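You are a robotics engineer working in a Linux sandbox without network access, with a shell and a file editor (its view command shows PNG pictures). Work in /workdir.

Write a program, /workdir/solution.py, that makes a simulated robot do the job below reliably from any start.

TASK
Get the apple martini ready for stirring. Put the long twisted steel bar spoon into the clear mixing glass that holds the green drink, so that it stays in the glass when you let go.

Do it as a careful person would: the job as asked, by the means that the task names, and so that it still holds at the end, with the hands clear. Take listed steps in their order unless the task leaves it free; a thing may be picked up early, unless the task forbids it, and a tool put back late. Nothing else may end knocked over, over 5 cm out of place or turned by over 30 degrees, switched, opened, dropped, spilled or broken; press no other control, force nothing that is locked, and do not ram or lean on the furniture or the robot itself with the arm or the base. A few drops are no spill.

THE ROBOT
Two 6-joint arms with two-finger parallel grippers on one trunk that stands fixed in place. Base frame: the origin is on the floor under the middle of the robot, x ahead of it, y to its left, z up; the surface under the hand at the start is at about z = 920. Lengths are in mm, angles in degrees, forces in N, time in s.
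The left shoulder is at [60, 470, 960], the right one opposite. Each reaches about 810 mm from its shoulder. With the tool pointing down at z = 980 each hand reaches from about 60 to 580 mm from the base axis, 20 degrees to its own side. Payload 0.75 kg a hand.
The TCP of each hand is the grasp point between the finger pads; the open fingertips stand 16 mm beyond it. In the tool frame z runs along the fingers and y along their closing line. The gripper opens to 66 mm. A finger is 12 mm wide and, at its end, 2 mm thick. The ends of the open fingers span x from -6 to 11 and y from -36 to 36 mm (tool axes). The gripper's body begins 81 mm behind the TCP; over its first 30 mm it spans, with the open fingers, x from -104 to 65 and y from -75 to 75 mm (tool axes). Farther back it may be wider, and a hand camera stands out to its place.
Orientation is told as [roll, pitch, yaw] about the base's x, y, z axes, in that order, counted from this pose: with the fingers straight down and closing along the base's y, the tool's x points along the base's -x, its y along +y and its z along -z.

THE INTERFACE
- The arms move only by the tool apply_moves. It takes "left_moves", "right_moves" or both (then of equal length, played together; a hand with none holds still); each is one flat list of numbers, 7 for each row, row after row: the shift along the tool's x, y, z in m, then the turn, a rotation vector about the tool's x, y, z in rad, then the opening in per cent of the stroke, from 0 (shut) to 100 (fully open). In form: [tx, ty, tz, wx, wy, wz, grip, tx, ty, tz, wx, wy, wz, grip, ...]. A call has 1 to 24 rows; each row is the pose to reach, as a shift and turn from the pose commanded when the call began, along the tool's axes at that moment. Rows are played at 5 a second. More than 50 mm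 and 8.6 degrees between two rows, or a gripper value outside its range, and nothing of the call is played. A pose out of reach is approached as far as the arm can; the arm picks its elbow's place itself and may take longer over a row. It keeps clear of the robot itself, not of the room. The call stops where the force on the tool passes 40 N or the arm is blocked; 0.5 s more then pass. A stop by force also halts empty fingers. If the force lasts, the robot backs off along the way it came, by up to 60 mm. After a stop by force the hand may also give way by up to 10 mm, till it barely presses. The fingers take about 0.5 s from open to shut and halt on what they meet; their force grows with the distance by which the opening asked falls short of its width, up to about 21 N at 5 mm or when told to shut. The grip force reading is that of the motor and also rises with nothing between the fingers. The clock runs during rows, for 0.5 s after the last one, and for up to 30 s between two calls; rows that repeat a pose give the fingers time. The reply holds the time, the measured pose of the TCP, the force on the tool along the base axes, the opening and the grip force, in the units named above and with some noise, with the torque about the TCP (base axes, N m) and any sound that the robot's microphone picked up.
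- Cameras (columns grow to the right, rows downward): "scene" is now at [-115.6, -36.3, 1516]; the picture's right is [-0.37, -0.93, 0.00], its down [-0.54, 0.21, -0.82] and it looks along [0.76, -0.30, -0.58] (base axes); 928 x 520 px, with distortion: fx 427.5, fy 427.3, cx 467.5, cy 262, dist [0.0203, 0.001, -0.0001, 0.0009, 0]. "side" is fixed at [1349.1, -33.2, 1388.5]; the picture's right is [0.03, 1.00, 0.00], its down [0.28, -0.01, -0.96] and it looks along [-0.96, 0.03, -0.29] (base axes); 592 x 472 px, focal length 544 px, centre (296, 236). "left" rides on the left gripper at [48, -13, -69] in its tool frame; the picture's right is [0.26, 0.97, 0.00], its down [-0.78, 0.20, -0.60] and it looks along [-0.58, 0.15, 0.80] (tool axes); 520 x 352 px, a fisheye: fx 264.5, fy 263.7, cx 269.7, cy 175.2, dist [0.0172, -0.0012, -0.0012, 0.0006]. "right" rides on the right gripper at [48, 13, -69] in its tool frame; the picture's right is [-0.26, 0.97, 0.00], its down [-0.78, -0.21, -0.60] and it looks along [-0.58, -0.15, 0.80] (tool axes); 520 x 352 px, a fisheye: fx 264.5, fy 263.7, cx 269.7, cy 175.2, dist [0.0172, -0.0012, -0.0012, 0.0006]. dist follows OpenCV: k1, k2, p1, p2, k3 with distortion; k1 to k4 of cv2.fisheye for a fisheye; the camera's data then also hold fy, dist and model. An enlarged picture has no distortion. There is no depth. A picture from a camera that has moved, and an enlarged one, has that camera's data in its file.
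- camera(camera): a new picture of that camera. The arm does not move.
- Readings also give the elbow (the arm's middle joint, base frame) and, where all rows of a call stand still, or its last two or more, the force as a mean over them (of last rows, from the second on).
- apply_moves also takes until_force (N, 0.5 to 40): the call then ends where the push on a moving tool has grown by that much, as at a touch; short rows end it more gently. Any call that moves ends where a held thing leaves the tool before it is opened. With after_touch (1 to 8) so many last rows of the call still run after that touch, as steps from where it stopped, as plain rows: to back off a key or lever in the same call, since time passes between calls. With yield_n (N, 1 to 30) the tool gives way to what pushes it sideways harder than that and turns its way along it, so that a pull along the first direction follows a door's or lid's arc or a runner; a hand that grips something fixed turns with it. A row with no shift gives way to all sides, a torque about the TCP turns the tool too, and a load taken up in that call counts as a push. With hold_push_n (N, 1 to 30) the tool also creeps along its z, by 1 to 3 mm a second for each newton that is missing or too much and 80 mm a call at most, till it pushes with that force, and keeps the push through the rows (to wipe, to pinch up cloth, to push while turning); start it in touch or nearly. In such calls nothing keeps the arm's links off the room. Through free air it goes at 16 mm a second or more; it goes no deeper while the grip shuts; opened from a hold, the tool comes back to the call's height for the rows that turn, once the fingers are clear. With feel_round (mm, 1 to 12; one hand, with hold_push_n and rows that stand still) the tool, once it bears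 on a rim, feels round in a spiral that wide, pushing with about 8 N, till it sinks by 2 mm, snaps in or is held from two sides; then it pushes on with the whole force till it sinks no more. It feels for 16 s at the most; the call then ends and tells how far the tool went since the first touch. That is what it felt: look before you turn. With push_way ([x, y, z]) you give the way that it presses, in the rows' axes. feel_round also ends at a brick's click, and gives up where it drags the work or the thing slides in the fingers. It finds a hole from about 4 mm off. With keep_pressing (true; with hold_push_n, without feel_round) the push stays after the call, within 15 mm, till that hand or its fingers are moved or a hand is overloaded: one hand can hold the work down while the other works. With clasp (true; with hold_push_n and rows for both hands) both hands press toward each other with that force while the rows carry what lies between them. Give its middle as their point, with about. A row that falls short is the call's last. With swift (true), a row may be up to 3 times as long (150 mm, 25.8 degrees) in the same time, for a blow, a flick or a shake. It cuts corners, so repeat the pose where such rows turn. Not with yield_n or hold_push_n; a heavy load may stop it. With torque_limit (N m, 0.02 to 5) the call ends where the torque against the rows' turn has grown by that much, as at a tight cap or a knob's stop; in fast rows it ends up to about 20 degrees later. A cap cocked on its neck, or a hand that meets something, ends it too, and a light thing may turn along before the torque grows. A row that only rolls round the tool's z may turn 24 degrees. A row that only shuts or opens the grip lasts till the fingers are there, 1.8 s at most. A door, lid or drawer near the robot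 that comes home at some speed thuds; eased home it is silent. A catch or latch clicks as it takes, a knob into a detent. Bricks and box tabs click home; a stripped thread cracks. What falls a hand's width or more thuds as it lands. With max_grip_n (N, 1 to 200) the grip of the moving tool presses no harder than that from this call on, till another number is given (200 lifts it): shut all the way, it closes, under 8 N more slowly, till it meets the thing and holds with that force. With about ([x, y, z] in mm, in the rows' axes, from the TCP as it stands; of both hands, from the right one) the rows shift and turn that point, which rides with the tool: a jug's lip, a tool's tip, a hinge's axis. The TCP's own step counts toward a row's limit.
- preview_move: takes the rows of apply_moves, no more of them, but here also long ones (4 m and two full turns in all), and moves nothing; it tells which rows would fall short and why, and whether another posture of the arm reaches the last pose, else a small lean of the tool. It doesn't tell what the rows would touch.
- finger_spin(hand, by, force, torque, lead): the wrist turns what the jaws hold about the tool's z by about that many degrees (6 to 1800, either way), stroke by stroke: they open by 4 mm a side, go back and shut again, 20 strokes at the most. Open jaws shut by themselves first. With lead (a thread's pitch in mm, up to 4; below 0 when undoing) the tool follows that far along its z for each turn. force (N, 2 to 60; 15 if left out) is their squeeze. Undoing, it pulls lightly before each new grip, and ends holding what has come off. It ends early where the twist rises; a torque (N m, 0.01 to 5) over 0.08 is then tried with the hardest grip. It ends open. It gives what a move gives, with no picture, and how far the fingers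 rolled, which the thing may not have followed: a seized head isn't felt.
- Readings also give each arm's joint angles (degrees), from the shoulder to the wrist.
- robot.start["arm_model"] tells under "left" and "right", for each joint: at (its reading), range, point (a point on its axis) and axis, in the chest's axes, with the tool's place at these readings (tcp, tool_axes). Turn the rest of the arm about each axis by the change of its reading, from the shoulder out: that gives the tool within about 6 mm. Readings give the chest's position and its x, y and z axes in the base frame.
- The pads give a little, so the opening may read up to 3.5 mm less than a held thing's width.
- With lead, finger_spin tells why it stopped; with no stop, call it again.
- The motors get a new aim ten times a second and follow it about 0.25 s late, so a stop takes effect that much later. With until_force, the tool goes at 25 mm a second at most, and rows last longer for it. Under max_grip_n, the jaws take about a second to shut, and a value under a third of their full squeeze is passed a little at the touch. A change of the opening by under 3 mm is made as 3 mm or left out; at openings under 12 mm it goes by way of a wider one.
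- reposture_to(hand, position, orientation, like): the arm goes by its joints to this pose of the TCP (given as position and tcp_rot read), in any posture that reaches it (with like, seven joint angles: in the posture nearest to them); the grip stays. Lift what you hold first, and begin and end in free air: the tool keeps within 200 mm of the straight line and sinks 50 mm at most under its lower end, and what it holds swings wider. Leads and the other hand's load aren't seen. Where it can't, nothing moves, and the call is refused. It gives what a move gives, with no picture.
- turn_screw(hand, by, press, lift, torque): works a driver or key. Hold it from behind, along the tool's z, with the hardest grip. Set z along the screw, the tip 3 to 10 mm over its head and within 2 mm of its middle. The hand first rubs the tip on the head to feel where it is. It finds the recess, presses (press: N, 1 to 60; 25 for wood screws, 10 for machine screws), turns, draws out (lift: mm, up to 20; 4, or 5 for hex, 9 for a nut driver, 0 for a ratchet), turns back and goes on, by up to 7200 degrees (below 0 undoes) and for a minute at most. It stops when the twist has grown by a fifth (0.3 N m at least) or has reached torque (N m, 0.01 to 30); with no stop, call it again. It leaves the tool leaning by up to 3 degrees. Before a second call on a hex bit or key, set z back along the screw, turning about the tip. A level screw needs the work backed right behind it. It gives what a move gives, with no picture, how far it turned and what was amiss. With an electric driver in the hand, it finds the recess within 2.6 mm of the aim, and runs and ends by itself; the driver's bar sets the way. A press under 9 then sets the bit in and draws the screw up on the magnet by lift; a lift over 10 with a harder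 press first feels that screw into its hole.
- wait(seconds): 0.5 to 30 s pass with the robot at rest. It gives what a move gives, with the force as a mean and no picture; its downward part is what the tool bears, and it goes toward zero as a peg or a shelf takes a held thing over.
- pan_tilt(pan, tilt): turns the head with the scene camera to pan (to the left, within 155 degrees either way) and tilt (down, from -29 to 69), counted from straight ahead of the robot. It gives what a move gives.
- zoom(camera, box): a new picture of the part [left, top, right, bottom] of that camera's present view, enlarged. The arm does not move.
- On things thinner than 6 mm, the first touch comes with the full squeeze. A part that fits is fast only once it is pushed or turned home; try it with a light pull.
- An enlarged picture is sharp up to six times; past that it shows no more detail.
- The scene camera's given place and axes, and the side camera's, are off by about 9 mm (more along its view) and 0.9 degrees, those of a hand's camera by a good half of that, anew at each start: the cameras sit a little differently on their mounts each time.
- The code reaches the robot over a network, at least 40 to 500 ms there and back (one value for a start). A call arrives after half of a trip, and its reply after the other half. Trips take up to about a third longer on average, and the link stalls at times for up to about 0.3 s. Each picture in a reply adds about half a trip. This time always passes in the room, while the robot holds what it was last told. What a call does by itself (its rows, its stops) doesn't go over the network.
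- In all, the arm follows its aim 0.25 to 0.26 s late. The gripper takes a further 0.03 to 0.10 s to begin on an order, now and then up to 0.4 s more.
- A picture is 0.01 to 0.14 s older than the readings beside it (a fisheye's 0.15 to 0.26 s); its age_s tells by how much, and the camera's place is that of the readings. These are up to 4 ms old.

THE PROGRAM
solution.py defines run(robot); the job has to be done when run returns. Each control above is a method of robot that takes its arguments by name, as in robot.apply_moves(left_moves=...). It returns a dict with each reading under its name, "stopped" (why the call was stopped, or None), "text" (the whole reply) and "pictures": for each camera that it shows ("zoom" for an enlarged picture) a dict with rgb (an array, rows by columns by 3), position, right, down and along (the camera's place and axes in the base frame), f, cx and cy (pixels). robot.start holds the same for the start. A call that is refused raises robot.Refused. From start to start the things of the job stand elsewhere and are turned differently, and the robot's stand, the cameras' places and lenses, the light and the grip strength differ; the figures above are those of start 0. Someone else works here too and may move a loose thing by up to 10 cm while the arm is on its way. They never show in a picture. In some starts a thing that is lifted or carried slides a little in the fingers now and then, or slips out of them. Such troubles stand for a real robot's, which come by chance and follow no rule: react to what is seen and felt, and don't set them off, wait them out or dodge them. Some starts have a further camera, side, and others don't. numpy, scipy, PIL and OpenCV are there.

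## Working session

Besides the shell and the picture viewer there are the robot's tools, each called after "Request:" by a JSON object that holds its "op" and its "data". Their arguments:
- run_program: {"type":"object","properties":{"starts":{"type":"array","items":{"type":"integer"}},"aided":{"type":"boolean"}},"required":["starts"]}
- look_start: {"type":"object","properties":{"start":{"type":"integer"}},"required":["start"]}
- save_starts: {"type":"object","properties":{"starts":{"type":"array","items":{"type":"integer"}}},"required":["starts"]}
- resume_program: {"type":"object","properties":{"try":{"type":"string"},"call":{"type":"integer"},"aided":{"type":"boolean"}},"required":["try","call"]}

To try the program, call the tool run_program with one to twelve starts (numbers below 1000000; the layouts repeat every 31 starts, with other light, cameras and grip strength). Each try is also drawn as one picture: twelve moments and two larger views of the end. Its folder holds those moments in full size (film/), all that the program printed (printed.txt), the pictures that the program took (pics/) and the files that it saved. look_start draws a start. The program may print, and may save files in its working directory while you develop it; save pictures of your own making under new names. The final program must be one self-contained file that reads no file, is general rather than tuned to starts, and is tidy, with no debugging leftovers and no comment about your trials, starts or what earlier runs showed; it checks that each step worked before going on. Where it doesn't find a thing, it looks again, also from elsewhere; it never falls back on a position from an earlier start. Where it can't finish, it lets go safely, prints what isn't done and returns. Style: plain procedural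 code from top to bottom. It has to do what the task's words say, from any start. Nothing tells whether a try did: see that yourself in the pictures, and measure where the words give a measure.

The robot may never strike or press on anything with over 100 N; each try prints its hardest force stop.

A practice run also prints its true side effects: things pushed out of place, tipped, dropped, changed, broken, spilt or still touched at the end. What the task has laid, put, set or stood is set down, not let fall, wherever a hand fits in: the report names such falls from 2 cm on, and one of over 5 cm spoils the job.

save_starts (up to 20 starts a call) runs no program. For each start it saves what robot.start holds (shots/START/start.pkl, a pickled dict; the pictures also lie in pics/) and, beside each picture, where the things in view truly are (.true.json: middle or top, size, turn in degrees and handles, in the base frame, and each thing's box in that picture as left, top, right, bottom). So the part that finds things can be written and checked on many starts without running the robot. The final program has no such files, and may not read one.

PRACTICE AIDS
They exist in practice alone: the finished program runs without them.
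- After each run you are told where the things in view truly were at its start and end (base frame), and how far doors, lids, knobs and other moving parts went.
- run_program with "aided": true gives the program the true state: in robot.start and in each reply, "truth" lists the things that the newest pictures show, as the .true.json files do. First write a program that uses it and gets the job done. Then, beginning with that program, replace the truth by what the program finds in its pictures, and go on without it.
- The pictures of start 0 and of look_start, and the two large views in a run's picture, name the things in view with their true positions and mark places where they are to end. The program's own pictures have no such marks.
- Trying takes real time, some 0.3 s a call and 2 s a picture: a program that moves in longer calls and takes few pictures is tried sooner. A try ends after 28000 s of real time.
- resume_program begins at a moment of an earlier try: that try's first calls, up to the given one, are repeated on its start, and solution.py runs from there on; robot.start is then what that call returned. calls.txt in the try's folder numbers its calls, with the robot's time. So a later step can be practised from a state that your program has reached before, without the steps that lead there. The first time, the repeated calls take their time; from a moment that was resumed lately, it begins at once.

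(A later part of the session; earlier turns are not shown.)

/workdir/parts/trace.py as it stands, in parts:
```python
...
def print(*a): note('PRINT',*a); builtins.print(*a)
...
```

View /workdir/runs/017_start1009/film.png

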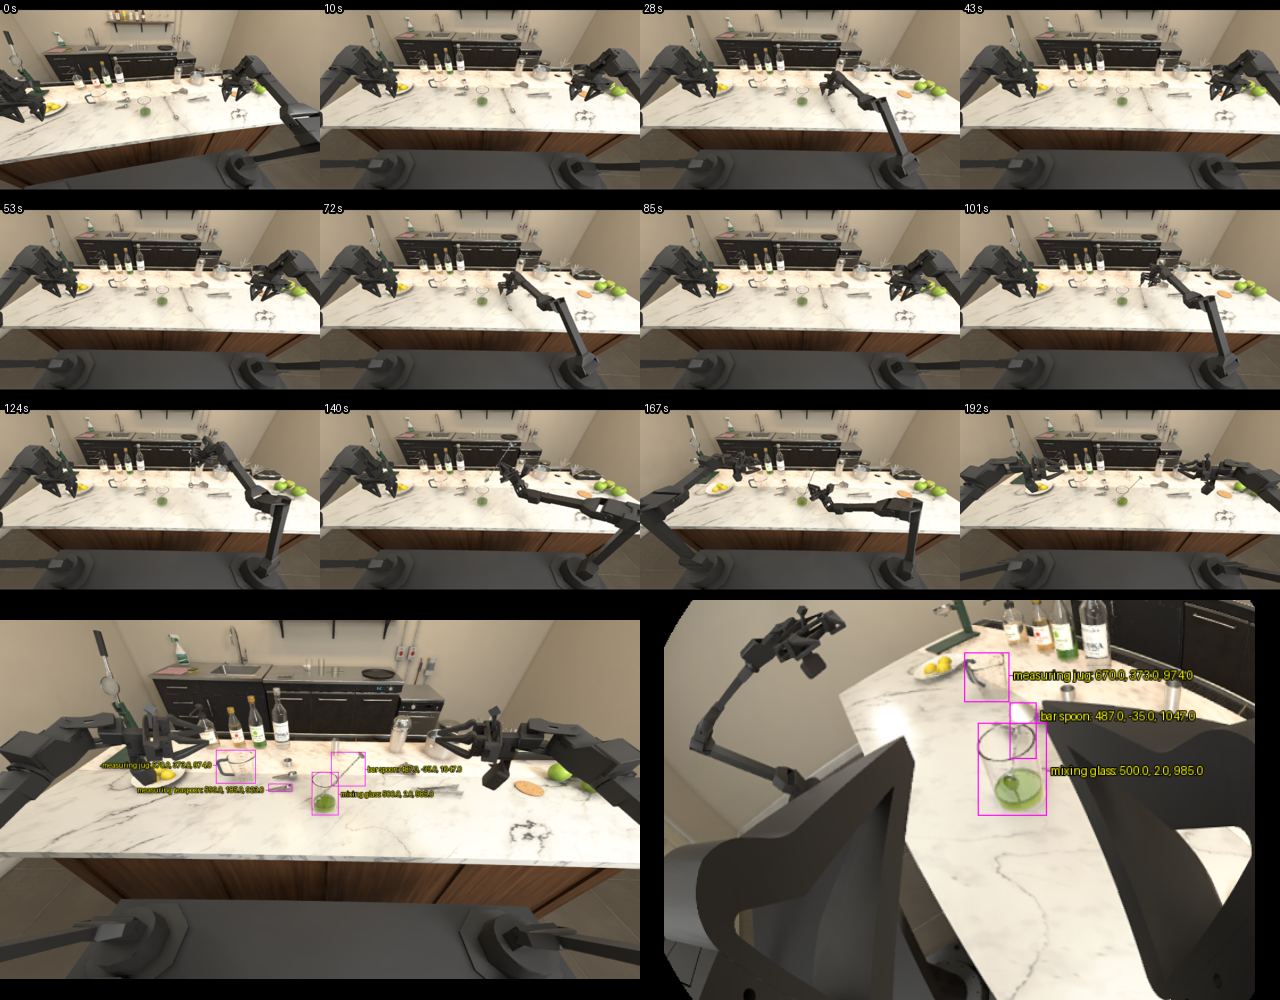

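Request:
{"op": "run_program", "data": {"starts": [1012,1013,1014,1015,1016,1017,1018,1019,1020,1021,1022,1023]}}

```text
start 1012: the program ran to its end; ended at 94 s after 76 calls; force stops 0; side effects: none; picture: runs/018_start1012/film.png
truly, at the start (base frame, mm): bar spoon middle [391.0, -287.0, 932.0], turned 140.0 degrees; mixing glass middle [399.0, 25.0, 985.0], turned -142.0 degrees; ice tongs middle [558.0, -465.0, 931.0], turned -87.0 degrees; measuring jug middle [620.0, 373.0, 974.0], turned -78.0 degrees; lemon half middle [615.0, 676.0, 932.0], turned -90.0 degrees; lemon half middle [585.0, 727.0, 932.0], turned 50.0 degrees
truly, at the end (base frame, mm): bar spoon middle [407.0, 58.0, 1047.0], turned -104.0 degrees; mixing glass middle [399.0, 25.0, 985.0], turned -142.0 degrees
The bar spoon stands in the mixing glass.

start 1013: the program ran to its end; ended at 113 s after 75 calls; force stops 0; side effects: none; picture: runs/018_start1013/film.png
truly, at the start (base frame, mm): bar spoon middle [358.0, 82.0, 932.0], turned -121.0 degrees; mixing glass middle [507.0, -44.0, 985.0], turned -90.0 degrees; ice tongs middle [608.0, -415.0, 931.0], turned -87.0 degrees; measuring jug middle [670.0, 423.0, 974.0], turned -78.0 degrees
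truly, at the end (base frame, mm): bar spoon middle [541.0, -48.0, 1047.0], turned 178.0 degrees; mixing glass middle [507.0, -44.0, 985.0], turned -90.0 degrees; ice tongs middle [608.0, -415.0, 931.0], turned -87.0 degrees; measuring teaspoon middle [599.0, 235.0, 923.0], turned -81.0 degrees; measuring jug middle [670.0, 423.0, 974.0], turned -78.0 degrees
The bar spoon stands in the mixing glass.

start 1014: the program ran to its end; ended at 132 s after 93 calls; force stops 0; side effects: none; picture: runs/018_start1014/film.png
truly, at the start (base frame, mm): bar spoon middle [452.0, 165.0, 932.0], turned -79.0 degrees; mixing glass middle [538.0, -58.0, 985.0], turned 82.0 degrees; ice tongs middle [608.0, -415.0, 931.0], turned -87.0 degrees; measuring jug middle [670.0, 423.0, 974.0], turned -78.0 degrees
truly, at the end (base frame, mm): bar spoon middle [519.0, -87.0, 1047.0], turned 58.0 degrees; mixing glass middle [538.0, -58.0, 985.0], turned 82.0 degrees; measuring teaspoon middle [599.0, 235.0, 923.0], turned -81.0 degrees; ice tongs middle [608.0, -415.0, 931.0], turned -87.0 degrees; measuring tablespoon middle [682.0, 226.0, 925.0], turned -86.0 degrees; measuring jug middle [670.0, 423.0, 974.0], turned -78.0 degrees
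The spoon is not in the hand; looking for it again.
The bar spoon stands in the mixing glass.

start 1015: the program ran to its end; ended at 88 s after 75 calls; force stops 0; side effects: none; picture: runs/018_start1015/film.png
truly, at the start (base frame, mm): bar spoon middle [416.0, 127.0, 932.0], turned -170.0 degrees; mixing glass middle [482.0, -10.0, 985.0], turned -156.0 degrees; ice tongs middle [608.0, -365.0, 931.0], turned -87.0 degrees; measuring jug middle [670.0, 473.0, 974.0], turned -78.0 degrees; measuring teaspoon middle [599.0, 285.0, 923.0], turned -81.0 degrees
truly, at the end (base frame, mm): bar spoon middle [502.0, -37.0, 1047.0], turned 127.0 degrees; mixing glass middle [482.0, -10.0, 985.0], turned -156.0 degrees; measuring teaspoon middle [599.0, 285.0, 923.0], turned -81.0 degrees; ice tongs middle [608.0, -365.0, 931.0], turned -87.0 degrees; measuring jug middle [670.0, 473.0, 974.0], turned -78.0 degrees
The bar spoon stands in the mixing glass.

start 1016: the program ran to its end; ended at 88 s after 75 calls; force stops 0; side effects: none; picture: runs/018_start1016/film.png
truly, at the start (base frame, mm): bar spoon middle [426.0, -180.0, 932.0], turned 130.0 degrees; mixing glass middle [444.0, 34.0, 985.0], turned 156.0 degrees; ice tongs middle [558.0, -465.0, 931.0], turned -87.0 degrees; measuring jug middle [620.0, 373.0, 974.0], turned -78.0 degrees; lemon half middle [615.0, 676.0, 932.0], turned -90.0 degrees; lemon half middle [585.0, 727.0, 932.0], turned 50.0 degrees
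truly, at the end (base frame, mm): bar spoon middle [464.0, 62.0, 1047.0], turned -126.0 degrees; mixing glass middle [444.0, 34.0, 985.0], turned 156.0 degrees; measuring jug middle [620.0, 373.0, 974.0], turned -78.0 degrees; measuring teaspoon middle [549.0, 185.0, 923.0], turned -81.0 degrees
The bar spoon stands in the mixing glass.

start 1017: the program ran to its end; ended at 86 s after 70 calls; force stops 0; side effects: none; picture: runs/018_start1017/film.png
truly, at the start (base frame, mm): bar spoon middle [403.0, -165.0, 932.0], turned 159.0 degrees; mixing glass middle [409.0, 96.0, 985.0], turned -14.0 degrees; ice tongs middle [558.0, -365.0, 931.0], turned -87.0 degrees; measuring jug middle [620.0, 473.0, 974.0], turned -78.0 degrees; measuring teaspoon middle [549.0, 285.0, 923.0], turned -81.0 degrees
truly, at the end (base frame, mm): bar spoon middle [371.0, 91.0, 1048.0], turned -2.0 degrees; mixing glass middle [409.0, 96.0, 985.0], turned -14.0 degrees; measuring teaspoon middle [549.0, 285.0, 923.0], turned -81.0 degrees; measuring jug middle [620.0, 473.0, 974.0], turned -78.0 degrees
The spoon has turned in the fingers.
The bar spoon stands in the mixing glass.

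start 1018: the program ran to its end; ended at 123 s after 92 calls; force stops 0; side effects: none; picture: runs/018_start1018/film.png
truly, at the start (base frame, mm): bar spoon middle [341.0, -28.0, 932.0], turned -76.0 degrees; mixing glass middle [494.0, -105.0, 985.0], turned 50.0 degrees; ice tongs middle [558.0, -415.0, 931.0], turned -87.0 degrees; measuring jug middle [620.0, 423.0, 974.0], turned -78.0 degrees; measuring teaspoon middle [549.0, 235.0, 923.0], turned -81.0 degrees
truly, at the end (base frame, mm): bar spoon middle [517.0, -80.0, 1047.0], turned -133.0 degrees; mixing glass middle [494.0, -105.0, 985.0], turned 50.0 degrees; ice tongs middle [558.0, -415.0, 931.0], turned -87.0 degrees; measuring teaspoon middle [549.0, 235.0, 923.0], turned -81.0 degrees; measuring tablespoon middle [632.0, 226.0, 925.0], turned -86.0 degrees
The spoon is not in the hand; looking for it again.
The bar spoon stands in the mixing glass.

start 1019: the program ran to its end; ended at 103 s after 76 calls; force stops 0; side effects: none; picture: runs/018_start1019/film.png
truly, at the start (base frame, mm): bar spoon middle [258.0, -93.0, 932.0], turned -82.0 degrees; mixing glass middle [470.0, -7.0, 985.0], turned 42.0 degrees; ice tongs middle [558.0, -465.0, 931.0], turned -87.0 degrees; measuring jug middle [620.0, 373.0, 974.0], turned -78.0 degrees; lemon half middle [615.0, 676.0, 932.0], turned -90.0 degrees; lemon half middle [585.0, 727.0, 932.0], turned 50.0 degrees
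truly, at the end (base frame, mm): bar spoon middle [496.0, 16.0, 1047.0], turned -135.0 degrees; mixing glass middle [470.0, -7.0, 985.0], turned 42.0 degrees; measuring jug middle [620.0, 373.0, 974.0], turned -78.0 degrees; measuring teaspoon middle [549.0, 185.0, 923.0], turned -81.0 degrees; ice tongs middle [558.0, -465.0, 931.0], turned -87.0 degrees
The bar spoon stands in the mixing glass.

start 1020: the program ran to its end; ended at 114 s after 90 calls; force stops 0; side effects: none; picture: runs/018_start1020/film.png
truly, at the start (base frame, mm): bar spoon middle [378.0, -141.0, 932.0], turned 100.0 degrees; mixing glass middle [484.0, 78.0, 985.0], turned -72.0 degrees; ice tongs middle [608.0, -415.0, 931.0], turned -87.0 degrees; measuring jug middle [670.0, 423.0, 974.0], turned -78.0 degrees
truly, at the end (base frame, mm): bar spoon middle [478.0, 111.0, 1047.0], turned -80.0 degrees; mixing glass middle [484.0, 78.0, 985.0], turned -72.0 degrees; measuring jug middle [670.0, 423.0, 974.0], turned -78.0 degrees; measuring teaspoon middle [599.0, 235.0, 923.0], turned -81.0 degrees; ice tongs middle [608.0, -415.0, 931.0], turned -87.0 degrees
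The spoon is not in the hand; looking for it again.
The bar spoon stands in the mixing glass.

start 1021: the program ran to its end; ended at 133 s after 90 calls; force stops 0; side effects: none; picture: runs/018_start1021/film.png
truly, at the start (base frame, mm): bar spoon middle [313.0, -299.0, 932.0], turned 98.0 degrees; mixing glass middle [465.0, -99.0, 985.0], turned 5.0 degrees; measuring jug middle [620.0, 423.0, 974.0], turned -78.0 degrees; measuring teaspoon middle [549.0, 235.0, 923.0], turned -81.0 degrees; ice tongs middle [558.0, -415.0, 931.0], turned -87.0 degrees
truly, at the end (base frame, mm): bar spoon middle [488.0, -74.0, 1047.0], turned -133.0 degrees; mixing glass middle [465.0, -99.0, 985.0], turned 5.0 degrees; ice tongs middle [558.0, -415.0, 931.0], turned -87.0 degrees; measuring teaspoon middle [549.0, 235.0, 923.0], turned -81.0 degrees; measuring tablespoon middle [633.0, 226.0, 925.0], turned -86.0 degrees
The spoon is not in the hand; looking for it again.
The bar spoon stands in the mixing glass.

start 1022: the program ran to its end; ended at 106 s after 88 calls; force stops 0; side effects: none; picture: runs/018_start1022/film.png
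truly, at the start (base frame, mm): bar spoon middle [333.0, -93.0, 932.0], turned -97.0 degrees; mixing glass middle [505.0, 47.0, 985.0], turned 132.0 degrees; ice tongs middle [608.0, -465.0, 931.0], turned -87.0 degrees; measuring jug middle [670.0, 373.0, 974.0], turned -78.0 degrees
truly, at the end (base frame, mm): bar spoon middle [527.0, 21.0, 1047.0], turned 134.0 degrees; mixing glass middle [505.0, 47.0, 985.0], turned 132.0 degrees; measuring jug middle [670.0, 373.0, 974.0], turned -78.0 degrees; measuring teaspoon middle [599.0, 185.0, 923.0], turned -81.0 degrees; ice tongs middle [608.0, -465.0, 931.0], turned -87.0 degrees
The bar spoon stands in the mixing glass.

start 1023: the program ran to its end; ended at 83 s after 75 calls; force stops 0; side effects: none; picture: runs/018_start1023/film.png
truly, at the start (base frame, mm): bar spoon middle [522.0, 65.0, 932.0], turned -171.0 degrees; mixing glass middle [485.0, -98.0, 985.0], turned 115.0 degrees; ice tongs middle [608.0, -415.0, 931.0], turned -87.0 degrees; measuring jug middle [670.0, 423.0, 974.0], turned -78.0 degrees
truly, at the end (base frame, mm): bar spoon middle [454.0, -75.0, 1046.0], turned -29.0 degrees; mixing glass middle [485.0, -98.0, 985.0], turned 115.0 degrees; measuring teaspoon middle [599.0, 235.0, 923.0], turned -81.0 degrees; ice tongs middle [608.0, -415.0, 931.0], turned -87.0 degrees; measuring tablespoon middle [682.0, 226.0, 925.0], turned -86.0 degrees; measuring jug middle [670.0, 423.0, 974.0], turned -78.0 degrees
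The bar spoon stands in the mixing glass.
```

Request:
{"op": "run_program", "data": {"starts": [1024,1025,1026,1027,1028,1029,1030,1031,1032,1033,1034,1035]}}

```text
start 1024: the program ran to its end; ended at 91 s after 85 calls; force stops 0; side effects: none; picture: runs/019_start1024/film.png
truly, at the start (base frame, mm): bar spoon middle [330.0, 132.0, 932.0], turned -82.0 degrees; mixing glass middle [474.0, -115.0, 985.0], turned -47.0 degrees; ice tongs middle [558.0, -415.0, 931.0], turned -87.0 degrees; measuring jug middle [620.0, 423.0, 974.0], turned -78.0 degrees; measuring teaspoon middle [549.0, 235.0, 923.0], turned -81.0 degrees
truly, at the end (base frame, mm): bar spoon middle [502.0, -93.0, 1048.0], turned -148.0 degrees; mixing glass middle [474.0, -115.0, 985.0], turned -47.0 degrees; ice tongs middle [558.0, -415.0, 931.0], turned -87.0 degrees; measuring teaspoon middle [549.0, 235.0, 923.0], turned -81.0 degrees; measuring tablespoon middle [632.0, 226.0, 925.0], turned -86.0 degrees
The bar spoon stands in the mixing glass.

start 1025: the program ran to its end; ended at 104 s after 69 calls; force stops 0; side effects: none; picture: runs/019_start1025/film.png
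truly, at the start (base frame, mm): bar spoon middle [405.0, -95.0, 932.0], turned -175.0 degrees; mixing glass middle [456.0, 59.0, 985.0], turned -176.0 degrees; ice tongs middle [608.0, -415.0, 931.0], turned -87.0 degrees; measuring jug middle [670.0, 423.0, 974.0], turned -78.0 degrees
truly, at the end (base frame, mm): bar spoon middle [479.0, 83.0, 1047.0], turned -133.0 degrees; mixing glass middle [456.0, 59.0, 985.0], turned -176.0 degrees; measuring jug middle [670.0, 423.0, 974.0], turned -78.0 degrees; measuring teaspoon middle [599.0, 235.0, 923.0], turned -81.0 degrees
The bar spoon stands in the mixing glass.

start 1026: the program ran to its end; ended at 136 s after 90 calls; force stops 0; side effects: none; picture: runs/019_start1026/film.png
truly, at the start (base frame, mm): bar spoon middle [492.0, -131.0, 932.0], turned 138.0 degrees; mixing glass middle [520.0, 58.0, 985.0], turned -51.0 degrees; ice tongs middle [608.0, -365.0, 931.0], turned -87.0 degrees; measuring jug middle [670.0, 473.0, 974.0], turned -78.0 degrees; measuring teaspoon middle [599.0, 285.0, 923.0], turned -81.0 degrees
truly, at the end (base frame, mm): bar spoon middle [506.0, 89.0, 1047.0], turned -66.0 degrees; mixing glass middle [520.0, 58.0, 985.0], turned -51.0 degrees; measuring teaspoon middle [599.0, 285.0, 923.0], turned -81.0 degrees; ice tongs middle [608.0, -365.0, 931.0], turned -87.0 degrees; measuring jug middle [670.0, 473.0, 974.0], turned -78.0 degrees; measuring tablespoon middle [682.0, 276.0, 925.0], turned -86.0 degrees
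The spoon is not in the hand; looking for it again.
The bar spoon stands in the mixing glass.

start 1027: the program ran to its end; ended at 113 s after 69 calls; force stops 0; side effects: none; picture: runs/019_start1027/film.png
truly, at the start (base frame, mm): bar spoon middle [357.0, 69.0, 932.0], turned 174.0 degrees; mixing glass middle [430.0, -85.0, 985.0], turned 38.0 degrees; ice tongs middle [558.0, -365.0, 931.0], turned -87.0 degrees; measuring jug middle [620.0, 473.0, 974.0], turned -78.0 degrees; measuring teaspoon middle [549.0, 285.0, 923.0], turned -81.0 degrees
truly, at the end (base frame, mm): bar spoon middle [429.0, -120.0, 1047.0], turned 93.0 degrees; mixing glass middle [430.0, -85.0, 985.0], turned 38.0 degrees; ice tongs middle [558.0, -365.0, 931.0], turned -87.0 degrees; measuring teaspoon middle [549.0, 285.0, 923.0], turned -81.0 degrees
The bar spoon stands in the mixing glass.

start 1028: the program ran to its end; ended at 88 s after 75 calls; force stops 0; side effects: none; picture: runs/019_start1028/film.png
truly, at the start (base frame, mm): bar spoon middle [435.0, 101.0, 932.0], turned -133.0 degrees; mixing glass middle [519.0, -86.0, 985.0], turned -165.0 degrees; ice tongs middle [658.0, -465.0, 931.0], turned -87.0 degrees
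truly, at the end (base frame, mm): bar spoon middle [546.0, -63.0, 1048.0], turned -144.0 degrees; mixing glass middle [519.0, -86.0, 985.0], turned -165.0 degrees; measuring teaspoon middle [649.0, 185.0, 923.0], turned -81.0 degrees; ice tongs middle [658.0, -465.0, 931.0], turned -87.0 degrees
The bar spoon stands in the mixing glass.

start 1029: the program ran to its end; ended at 102 s after 72 calls; force stops 0; side effects: none; picture: runs/019_start1029/film.png
truly, at the start (base frame, mm): bar spoon middle [426.0, 191.0, 932.0], turned -75.0 degrees; mixing glass middle [548.0, 108.0, 985.0], turned 179.0 degrees; ice tongs middle [658.0, -415.0, 931.0], turned -87.0 degrees
truly, at the end (base frame, mm): bar spoon middle [572.0, 85.0, 1047.0], turned 136.0 degrees; mixing glass middle [548.0, 108.0, 985.0], turned 179.0 degrees; measuring jug middle [720.0, 423.0, 974.0], turned -78.0 degrees; measuring teaspoon middle [649.0, 235.0, 923.0], turned -81.0 degrees
The bar spoon stands in the mixing glass.

start 1030: the program ran to its end; ended at 87 s after 81 calls; force stops 0; side effects: none; picture: runs/019_start1030/film.png
truly, at the start (base frame, mm): bar spoon middle [429.0, 169.0, 932.0], turned -112.0 degrees; mixing glass middle [461.0, -88.0, 985.0], turned -120.0 degrees; ice tongs middle [558.0, -365.0, 931.0], turned -87.0 degrees; measuring jug middle [620.0, 473.0, 974.0], turned -78.0 degrees; measuring teaspoon middle [549.0, 285.0, 923.0], turned -81.0 degrees
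truly, at the end (base frame, mm): bar spoon middle [449.0, -120.0, 1047.0], turned 65.0 degrees; mixing glass middle [461.0, -88.0, 985.0], turned -120.0 degrees; ice tongs middle [558.0, -365.0, 931.0], turned -87.0 degrees; measuring teaspoon middle [549.0, 285.0, 923.0], turned -81.0 degrees
The bar spoon stands in the mixing glass.

start 1031: the program ran to its end; ended at 91 s after 78 calls; force stops 0; side effects: none; picture: runs/019_start1031/film.png
truly, at the start (base frame, mm): bar spoon middle [414.0, -44.0, 932.0], turned -111.0 degrees; mixing glass middle [571.0, 35.0, 985.0], turned 36.0 degrees; ice tongs middle [658.0, -415.0, 931.0], turned -87.0 degrees
truly, at the end (base frame, mm): bar spoon middle [532.0, 29.0, 1047.0], turned 19.0 degrees; mixing glass middle [571.0, 35.0, 985.0], turned 36.0 degrees; measuring teaspoon middle [649.0, 235.0, 923.0], turned -81.0 degrees; measuring jug middle [720.0, 423.0, 974.0], turned -78.0 degrees; ice tongs middle [658.0, -415.0, 931.0], turned -87.0 degrees; measuring tablespoon middle [732.0, 226.0, 925.0], turned -86.0 degrees
The bar spoon stands in the mixing glass.

start 1032: the program ran to its end; ended at 101 s after 72 calls; force stops 0; side effects: none; picture: runs/019_start1032/film.png
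truly, at the start (base frame, mm): bar spoon middle [323.0, 209.0, 932.0], turned -74.0 degrees; mixing glass middle [404.0, -58.0, 985.0], turned 89.0 degrees; ice tongs middle [608.0, -365.0, 931.0], turned -87.0 degrees; measuring jug middle [670.0, 473.0, 974.0], turned -78.0 degrees; measuring teaspoon middle [599.0, 285.0, 923.0], turned -81.0 degrees
truly, at the end (base frame, mm): bar spoon middle [423.0, -86.0, 1047.0], turned 124.0 degrees; mixing glass middle [404.0, -58.0, 985.0], turned 89.0 degrees
The bar spoon stands in the mixing glass.

start 1033: the program ran to its end; ended at 107 s after 78 calls; force stops 0; side effects: none; picture: runs/019_start1033/film.png
truly, at the start (base frame, mm): bar spoon middle [360.0, -201.0, 932.0], turned 124.0 degrees; mixing glass middle [451.0, 35.0, 985.0], turned 59.0 degrees; ice tongs middle [558.0, -465.0, 931.0], turned -87.0 degrees; measuring jug middle [620.0, 373.0, 974.0], turned -78.0 degrees; lemon half middle [615.0, 676.0, 932.0], turned -90.0 degrees
truly, at the end (base frame, mm): bar spoon middle [475.0, 59.0, 1047.0], turned -137.0 degrees; mixing glass middle [451.0, 35.0, 985.0], turned 59.0 degrees; measuring jug middle [620.0, 373.0, 974.0], turned -78.0 degrees; measuring teaspoon middle [549.0, 185.0, 923.0], turned -81.0 degrees
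The bar spoon stands in the mixing glass.

start 1034: the program ran to its end; ended at 113 s after 71 calls; force stops 0; side effects: none; picture: runs/019_start1034/film.png
truly, at the start (base frame, mm): bar spoon middle [514.0, -198.0, 932.0], turned 90.0 degrees; mixing glass middle [376.0, -30.0, 985.0], turned -144.0 degrees; ice tongs middle [608.0, -415.0, 931.0], turned -87.0 degrees; measuring jug middle [670.0, 423.0, 974.0], turned -78.0 degrees
truly, at the end (base frame, mm): bar spoon middle [399.0, -5.0, 1047.0], turned -127.0 degrees; mixing glass middle [376.0, -30.0, 985.0], turned -144.0 degrees
The spoon has turned in the fingers.
The bar spoon stands in the mixing glass.

start 1035: the program ran to its end; ended at 99 s after 75 calls; force stops 0; side effects: none; picture: runs/019_start1035/film.png
truly, at the start (base frame, mm): bar spoon middle [488.0, 154.0, 932.0], turned -176.0 degrees; mixing glass middle [418.0, 38.0, 985.0], turned -69.0 degrees; ice tongs middle [608.0, -365.0, 931.0], turned -87.0 degrees; measuring jug middle [670.0, 473.0, 974.0], turned -78.0 degrees; measuring teaspoon middle [599.0, 285.0, 923.0], turned -81.0 degrees
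truly, at the end (base frame, mm): bar spoon middle [415.0, 4.0, 1046.0], turned 85.0 degrees; mixing glass middle [418.0, 38.0, 985.0], turned -69.0 degrees
The bar spoon stands in the mixing glass.
```

```bash
cd /workdir && for s in 1014 1018; do echo == $s; sed -n 1,45p runs/018_start$s/calls.txt | cut -c1-220; ls runs/018_start$s/pics | head -60 | tr '\n' ' '; done; grep -n "not in the hand" -B25 -A12 solution.py
```

```text
== 1014
1 1.4 s pan_tilt
2 1.6 s camera
3 2.0 s zoom
4 5.5 s zoom
5 5.9 s zoom
6 8.6 s pan_tilt
7 8.9 s camera
8 14.2 s apply_moves
9 14.6 s zoom
10 17.2 s apply_moves
11 17.5 s camera
12 18.4 s zoom
13 20.3 s apply_moves
14 20.6 s camera
15 21.6 s zoom
16 23.2 s apply_moves
17 28.8 s apply_moves
18 30.2 s apply_moves
19 31.4 s pan_tilt
20 31.7 s camera
21 32.1 s zoom
22 35.5 s zoom
23 35.9 s zoom
24 38.5 s pan_tilt
25 38.8 s camera
26 44.5 s apply_moves
27 44.8 s zoom
28 47.5 s apply_moves
29 47.7 s camera
30 48.6 s zoom
31 50.6 s apply_moves
32 50.9 s camera
33 51.9 s zoom
34 53.4 s apply_moves
35 53.7 s camera
36 54.8 s zoom
37 56.0 s apply_moves
38 57.0 s apply_moves
39 58.0 s apply_moves
40 58.9 s apply_moves
41 59.9 s apply_moves
42 60.9 s apply_moves
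43 61.1 s camera
44 62.2 s zoom
45 64.9 s apply_moves
000_left.json 000_left.png 000_right.json 000_right.png 000_scene.json 000_scene.png 000_side.json 000_side.png 002_scene.json 002_scene.png 003_zoom.json 003_zoom.png 004_zoom.json 004_zoom.png 005_zoom.json 005_zoom.png 008_scene.json 008_scene.png 011_zoom.json 011_zoom.png 013_left.json 013_left.png 014_zoom.json 014_zoom.png 017_left.json 017_left.png 018_zoom.json 018_zoom.png 024_scene.json 024_scene.png 025_zoom.json 025_zoom.png 026_zoom.json 026_zoom.png 027_zoom.json 027_zoom.png 030_scene.json 030_scene.png 033_zoom.json 033_zoom.png 035_left.json 035_left.png 036_zoom.json 036_zoom.png 039_left.json 039_left.png 040_zoom.json 040_zoom.png 042_left.json 042_left.png 043_zoom.json 043_zoom.png 051_left.json 051_left.png 053_zoom.json 053_zoom.png 057_zoom.json 057_zoom.png 058_left.json 058_left.png == 1018
1 1.2 s pan_tilt
2 1.5 s camera
3 1.9 s zoom
4 5.5 s zoom
5 6.0 s zoom
6 8.8 s pan_tilt
7 9.0 s camera
8 13.9 s apply_moves
9 14.1 s zoom
10 16.6 s apply_moves
11 16.9 s camera
12 17.9 s zoom
13 18.4 s zoom
14 19.7 s zoom
15 21.4 s apply_moves
16 26.5 s apply_moves
17 27.8 s pan_tilt
18 28.0 s camera
19 28.4 s zoom
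20 31.6 s zoom
21 32.1 s zoom
22 34.8 s pan_tilt
23 35.1 s camera
24 39.6 s apply_moves
25 39.8 s zoom
26 40.4 s zoom
27 41.6 s zoom
28 44.0 s apply_moves
29 44.3 s camera
30 45.3 s zoom
31 45.8 s zoom
32 47.0 s zoom
33 48.6 s apply_moves
34 48.9 s camera
35 49.9 s zoom
36 50.4 s zoom
37 51.6 s zoom
38 53.1 s apply_moves
39 53.4 s camera
40 54.3 s zoom
41 54.9 s zoom
42 56.1 s zoom
43 57.3 s apply_moves
44 58.3 s apply_moves
45 59.2 s apply_moves
000_left.json 000_left.png 000_right.json 000_right.png 000_scene.json 000_scene.png 000_side.json 000_side.png 002_scene.json 002_scene.png 003_zoom.json 003_zoom.png 004_zoom.json 004_zoom.png 005_zoom.json 005_zoom.png 008_scene.json 008_scene.png 010_zoom.json 010_zoom.png 013_right.json 013_right.png 014_zoom.json 014_zoom.png 015_zoom.json 015_zoom.png 016_zoom.json 016_zoom.png 022_scene.json 022_scene.png 023_zoom.json 023_zoom.png 024_zoom.json 024_zoom.png 025_zoom.json 025_zoom.png 028_scene.json 028_scene.png 030_zoom.json 030_zoom.png 031_zoom.json 031_zoom.png 033_zoom.json 033_zoom.png 035_right.json 035_right.png 036_zoom.json 036_zoom.png 037_zoom.json 037_zoom.png 039_zoom.json 039_zoom.png 041_right.json 041_right.png 042_zoom.json 042_zoom.png 043_zoom.json 043_zoom.png 044_zoom.json 044_zoom.png 872-
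873-
874-def lay_down(arm, job, way, grasp):
875-    """Lay the held spoon on a free place of the bar top, or else where it was grasped, and let go."""
876-    hold_unchanged(arm, job)
877-    q = (free_place(job["views"][0]["whole"], arm["hand"], job["hold"], way, job["glass"]) or grasp)["q"]
878-    if any(travel(arm, q, load_points(job["hold"]), 0.8) for _ in range(3)) and holding(arm):
879-        follow(arm, [raised(arm["hand"], q, PINCH, SHAFT_Z + 25)], 0.3)
880-    if holding(arm):
881-        pressed = lower_to_touch(arm, PINCH, SHAFT_Z - 30)
882-        sink(arm, PINCH, -pressed - 8)
883-        let_go(arm, 60 * UP)
884-
885-
886-# The job
887-
888-def attempt(arms, scene, spoon, misses):
889-    """Try to put the spoon into the glass; tell whether it stands there afterward.
890-
891-    With no grasp that leads there, or after three misses on end, lay it where it will be easier to take."""
892-    direct = best_grasp(*spoon, scene["rim"]) if misses % 4 < 3 else None
893-    grasp = direct or interim_grasp(*spoon, scene["rim"])
894-    arm, other = arms[grasp["hand"]], arms["left" if grasp["hand"] == "right" else "right"]
895-    job = pick_up(arm, grasp, spoon, scene, 70 if misses else 42)
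896-    if not job:
897:        print("The spoon is not in the hand; looking for it again.")
898-        set_grip(arm, [NEAR_OPENING] * 2)
899-        return False
900-    if direct and put_in_glass(arm, other, job):
901-        return views_of_standing_spoon(arms, job) >= 1
902-    if not holding(arm):
903-        print("The spoon has slipped out of the fingers.")
904-        return views_of_standing_spoon(arms, job) >= 2
905-    print("Laying the spoon down to take it better.")
906-    go_home(other)
907-    lay_down(arm, job, spoon[1], grasp)
908-    return False
909-
```

```bash
cd /workdir && for d in runs/01[789]_start*; do p=$(grep -v "stands in the mixing" $d/printed.txt | tr '\n' '|'); [ -n "$p" ] && { echo "== $d: $p"; awk '{printf "%s", substr($4,1,1)} END {print ""}' $d/calls.txt; }; done; grep -n "^def pick_up" -A62 solution.py
```

```text
== runs/017_start1001: The spoon is not in the hand; looking for it again.|
pczzzpcazaczaczaaapczzzpcazaczaczaczaaaaaaczaazcaacaaczzzzzzaaaczzzzaaaaaaaaaacczzzzzzzzzz
== runs/017_start1003: The spoon is not in the hand; looking for it again.|A move stopped early: stopped in row 13 (right hand): the held thing left the tool; the commanded pose is now the measured one|The spoon is not in the hand; looking for it again.|
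pczzzzpcazaczaapczzzpcazaczaczaczaaaaaaczaaaapczzzpcazaczaczaczaaaaaaczaazcaacaaczzzzzzaaaczzzzaaaaaaaaacczzzzzzzzzz
== runs/017_start1004: The spoon is not in the hand; looking for it again.|
pczzzpcazaczaczaapczzzpcazaczaczaczaaaaaaaczaazcacaaczzzzzaccazzzzzzaaaczzzzaaaaaaaaacczzzzzzzzzz
== runs/017_start1008: The spoon is not in the hand; looking for it again.|
pczzzpcazaczaczaapczzzpcazaczaczaczaaaaaaaczaazcacaaczzzzzzaaaczzzzaaaaaaaaaacczzzzzzzzzz
== runs/017_start1009: A move stopped early: stopped in row 12 (right hand): the held thing left the tool; the commanded pose is now the measured one|The spoon is not in the hand; looking for it again.|A move stopped early: stopped in row 13 (right hand): the held thing left the tool; the commanded pose is now the measured one|The spoon is not in the hand; looking for it again.|The spoon has turned in the fingers.|
pczzzpcazaczaczaczaaaaaaczaaaapczzzpcazaczaczaczaaaaczaaaapczzzpcazaczaczaczaaaaaaaczaazcaaccacaaczzzzzzcazzzzaaaczzzzaaaaaaaaacczzzzzzzzzz
== runs/017_start1011: The spoon is not in the hand; looking for it again.|
pczzzzpcazaczaczaapczzzzpcazaczaczaczaaaaaaczaazcaacaaczzzzzzcazzzzaaaczzzzaaaaaaaacczzzzzzzz
== runs/018_start1014: The spoon is not in the hand; looking for it again.|
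pczzzpcazaczaczaaapczzzpcazaczaczaczaaaaaaczaazcaacaaczzzzzzcazzzzaaaczzzzaaaaaaaaacczzzzzzzz
== runs/018_start1017: The spoon has turned in the fingers.|
pczzzpcazaczaczaczaaaaaaczaazcaacaaczzzzzzaaaczzzzaaaaaaaacczzzzzzzzzz
== runs/018_start1018: The spoon is not in the hand; looking for it again.|
pczzzpcazaczzzaapczzzpcazzzaczzzaczzzaczzzaaaaaaaczzzaazcacaaczzzzaaaczzzzaaaaaaaaaacczzzzzz
== runs/018_start1020: The spoon is not in the hand; looking for it again.|
pczzzpcazaczaczaaapczzzpcazaczaczaczaaaaaaczaazcaacaaczzzzzzaaaczzzzaaaaaaaaaacczzzzzzzzzz
== runs/018_start1021: The spoon is not in the hand; looking for it again.|
pczzzzpcazaczaczaapczzzzpcazaczaczaczaaaaaaczaazcaacaaczzzzzzaaaczzzzaaaaaaaaacczzzzzzzzzz
== runs/019_start1026: The spoon is not in the hand; looking for it again.|
pczzzpcazaczacaapczzzpcazaczaczaczaaaaaaczaazcaacaaczzzzcazzzzaaaczzzzaaaaaaaacczzzzzzzzzz
== runs/019_start1034: The spoon has turned in the fingers.|
pczzzpcazaczaczaczaaaaaaczaazcaacaaczzzzzzaaaczzzzaaaaaaaaacczzzzzzzzzz
661:def pick_up(arm, grasp, spoon, scene, doubt):
662-    """Pinch the lying shaft and lift it. Give the job, which is what is known of the hold and the glass, or None."""
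663-    reached = reach_shaft(arm, grasp, spoon, scene, doubt)
664-    if not reached:
665-        return None
666-    place, way, length, offset = reached
667-    pinch, axes = carried(arm["hand"], joints(arm), PINCH), pose_of_joints(arm["hand"], joints(arm))[1]
668-    if abs(np.cross(way, pinch - place)[2]) > 18:
669-        return None
670-    if not set_grip(arm, [54, 38, 24, 12, 0, 0, 0]):
671-        set_grip(arm, [0, 0, 0])
672-    if not holding(arm):
673-        return None
674-    angle = np.degrees(np.arctan2(way @ axes[:, 0], way @ axes[:, 2]))
675-    hold = np.array([length + (place - pinch) @ way, angle, 0])
676-    follow(arm, [raised(arm["hand"], arm["aim"], load_points(hold), TRAVEL_Z)], 0.5)
677-    if not holding(arm):
678-        return None
679-    return {"hold": hold, "seen_angle": angle, "glass": scene["rim"] + offset, "placing": None,
680-            "views": [scene], "viewpoints": itertools.cycle(VIEWPOINTS)}
681-
682-
683-# Putting the spoon into the glass
684-
685-def hold_unchanged(arm, job):
686-    """Whether the spoon sits in the fingers as at the last look. If it has turned, the job gets its new angle."""
687-    if not holding(arm):
688-        return False
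689-    repeat, angle = find_held_angle(overview(arm["robot"], arm["hand"]), *pose_of_joints(arm["hand"], joints(arm)))
690-    if repeat < 0.5:
691-        return True
692-    change, job["seen_angle"] = min(abs(angle - job["seen_angle"]), abs(angle - job["hold"][1])), angle
693-    if change < 13:
694-        return True
695-    print("The spoon has turned in the fingers.")
696-    job["hold"][1] = angle
697-    return False
698-
699-
700-def views_of_glass(robot, job):
701-    """The views that show the rim now. The job's glass moves along if the head sees that it has been moved."""
702-    head, rim_before = job["views"][0], job["views"][0]["rim"]
703-    views = [view for view in job["views"] if find_rim_again(robot, view)]
704-    job["glass"] = job["glass"] + head["rim"] - rim_before
705-    return views
706-
707-
708-def pictures_near_glass(robot, job, points, margin):
709-    """Close pictures of the points from the views that show the rim, each aligned on the rim."""
710-    return [aligned(close_up(robot, view["camera"], view["whole"], points + view["rim"] - job["glass"], margin),
711-                    view["rim"], job["glass"]) for view in views_of_glass(robot, job)]
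712-
713-
714-def watch(arm, job):
715-    """Bring this hand's camera to its next viewpoint and make that the job's second view."""
716-    travel(arm, watching_joints(arm["hand"], job["glass"], next(job["viewpoints"])))
717-    job["views"][1:] = [new_view(arm["robot"], arm["hand"], job["glass"])]
718-
719-
720-def fit_hold(arm, job, shaft_marks, tip_marks):
721-    """The hold and the hand's level offset that agree best with what is known and with what is seen.
722-
723-    A mark is the place of a camera and a point on its line of sight to the shaft or to the tip.
```

```bash
cd /workdir && cat > cmp_retry.py <<'E'
import glob, os, json, numpy as np
from PIL import Image, ImageDraw
rows=[]
for d in sorted(glob.glob('runs/01[789]_start*')):
    t=open(d+'/printed.txt').read()
    n=t.count('not in the hand')+t.count('slipped')
    if not n: continue
    sc=sorted(glob.glob(d+'/pics/*_scene.png'))[1:]
    # head pictures with the same head pose as the first
    def al(f): return np.array(json.load(open(f[:-4]+'.json'))['along'])
    same=[f for f in sc if al(f)@al(sc[0])>0.9999]
    pick=[]
    for f in same:
        k=int(os.path.basename(f)[:3])
        if not pick or k-int(os.path.basename(pick[-1])[:3])>12: pick.append(f)
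    print(d,n,[os.path.basename(f) for f in pick])
    rows.append((d,pick[:n+1]))
W,H=420,210
im=Image.new('RGB',(W*4,H*((sum(2*( (len(p)+1)//2) for _,p in rows)+3)//4)))
i=0
for d,p in rows:
    for f in p:
        c=Image.open(f).crop((290,190,640,365)).resize((W,H),Image.LANCZOS)
        ImageDraw.Draw(c).text((4,H-14),d[-4:]+' '+os.path.basename(f),fill=(255,0,0))
        im.paste(c,((i%4)*W,(i//4)*H)); i+=1
    i+=i%2
im.save('retry_cmp.png')
E
python3 cmp_retry.py
```

```text
runs/017_start1001 1 ['002_scene.png', '025_scene.png']
runs/017_start1003 2 ['002_scene.png', '022_scene.png', '060_scene.png']
runs/017_start1004 1 ['002_scene.png', '023_scene.png']
runs/017_start1008 1 ['002_scene.png', '023_scene.png']
runs/017_start1009 2 ['002_scene.png', '038_scene.png', '072_scene.png']
runs/017_start1011 1 ['002_scene.png', '024_scene.png']
runs/018_start1014 1 ['002_scene.png', '024_scene.png']
runs/018_start1018 1 ['002_scene.png', '022_scene.png']
runs/018_start1020 1 []
runs/018_start1021 1 ['002_scene.png', '024_scene.png']
runs/019_start1026 1 ['002_scene.png', '022_scene.png']
```

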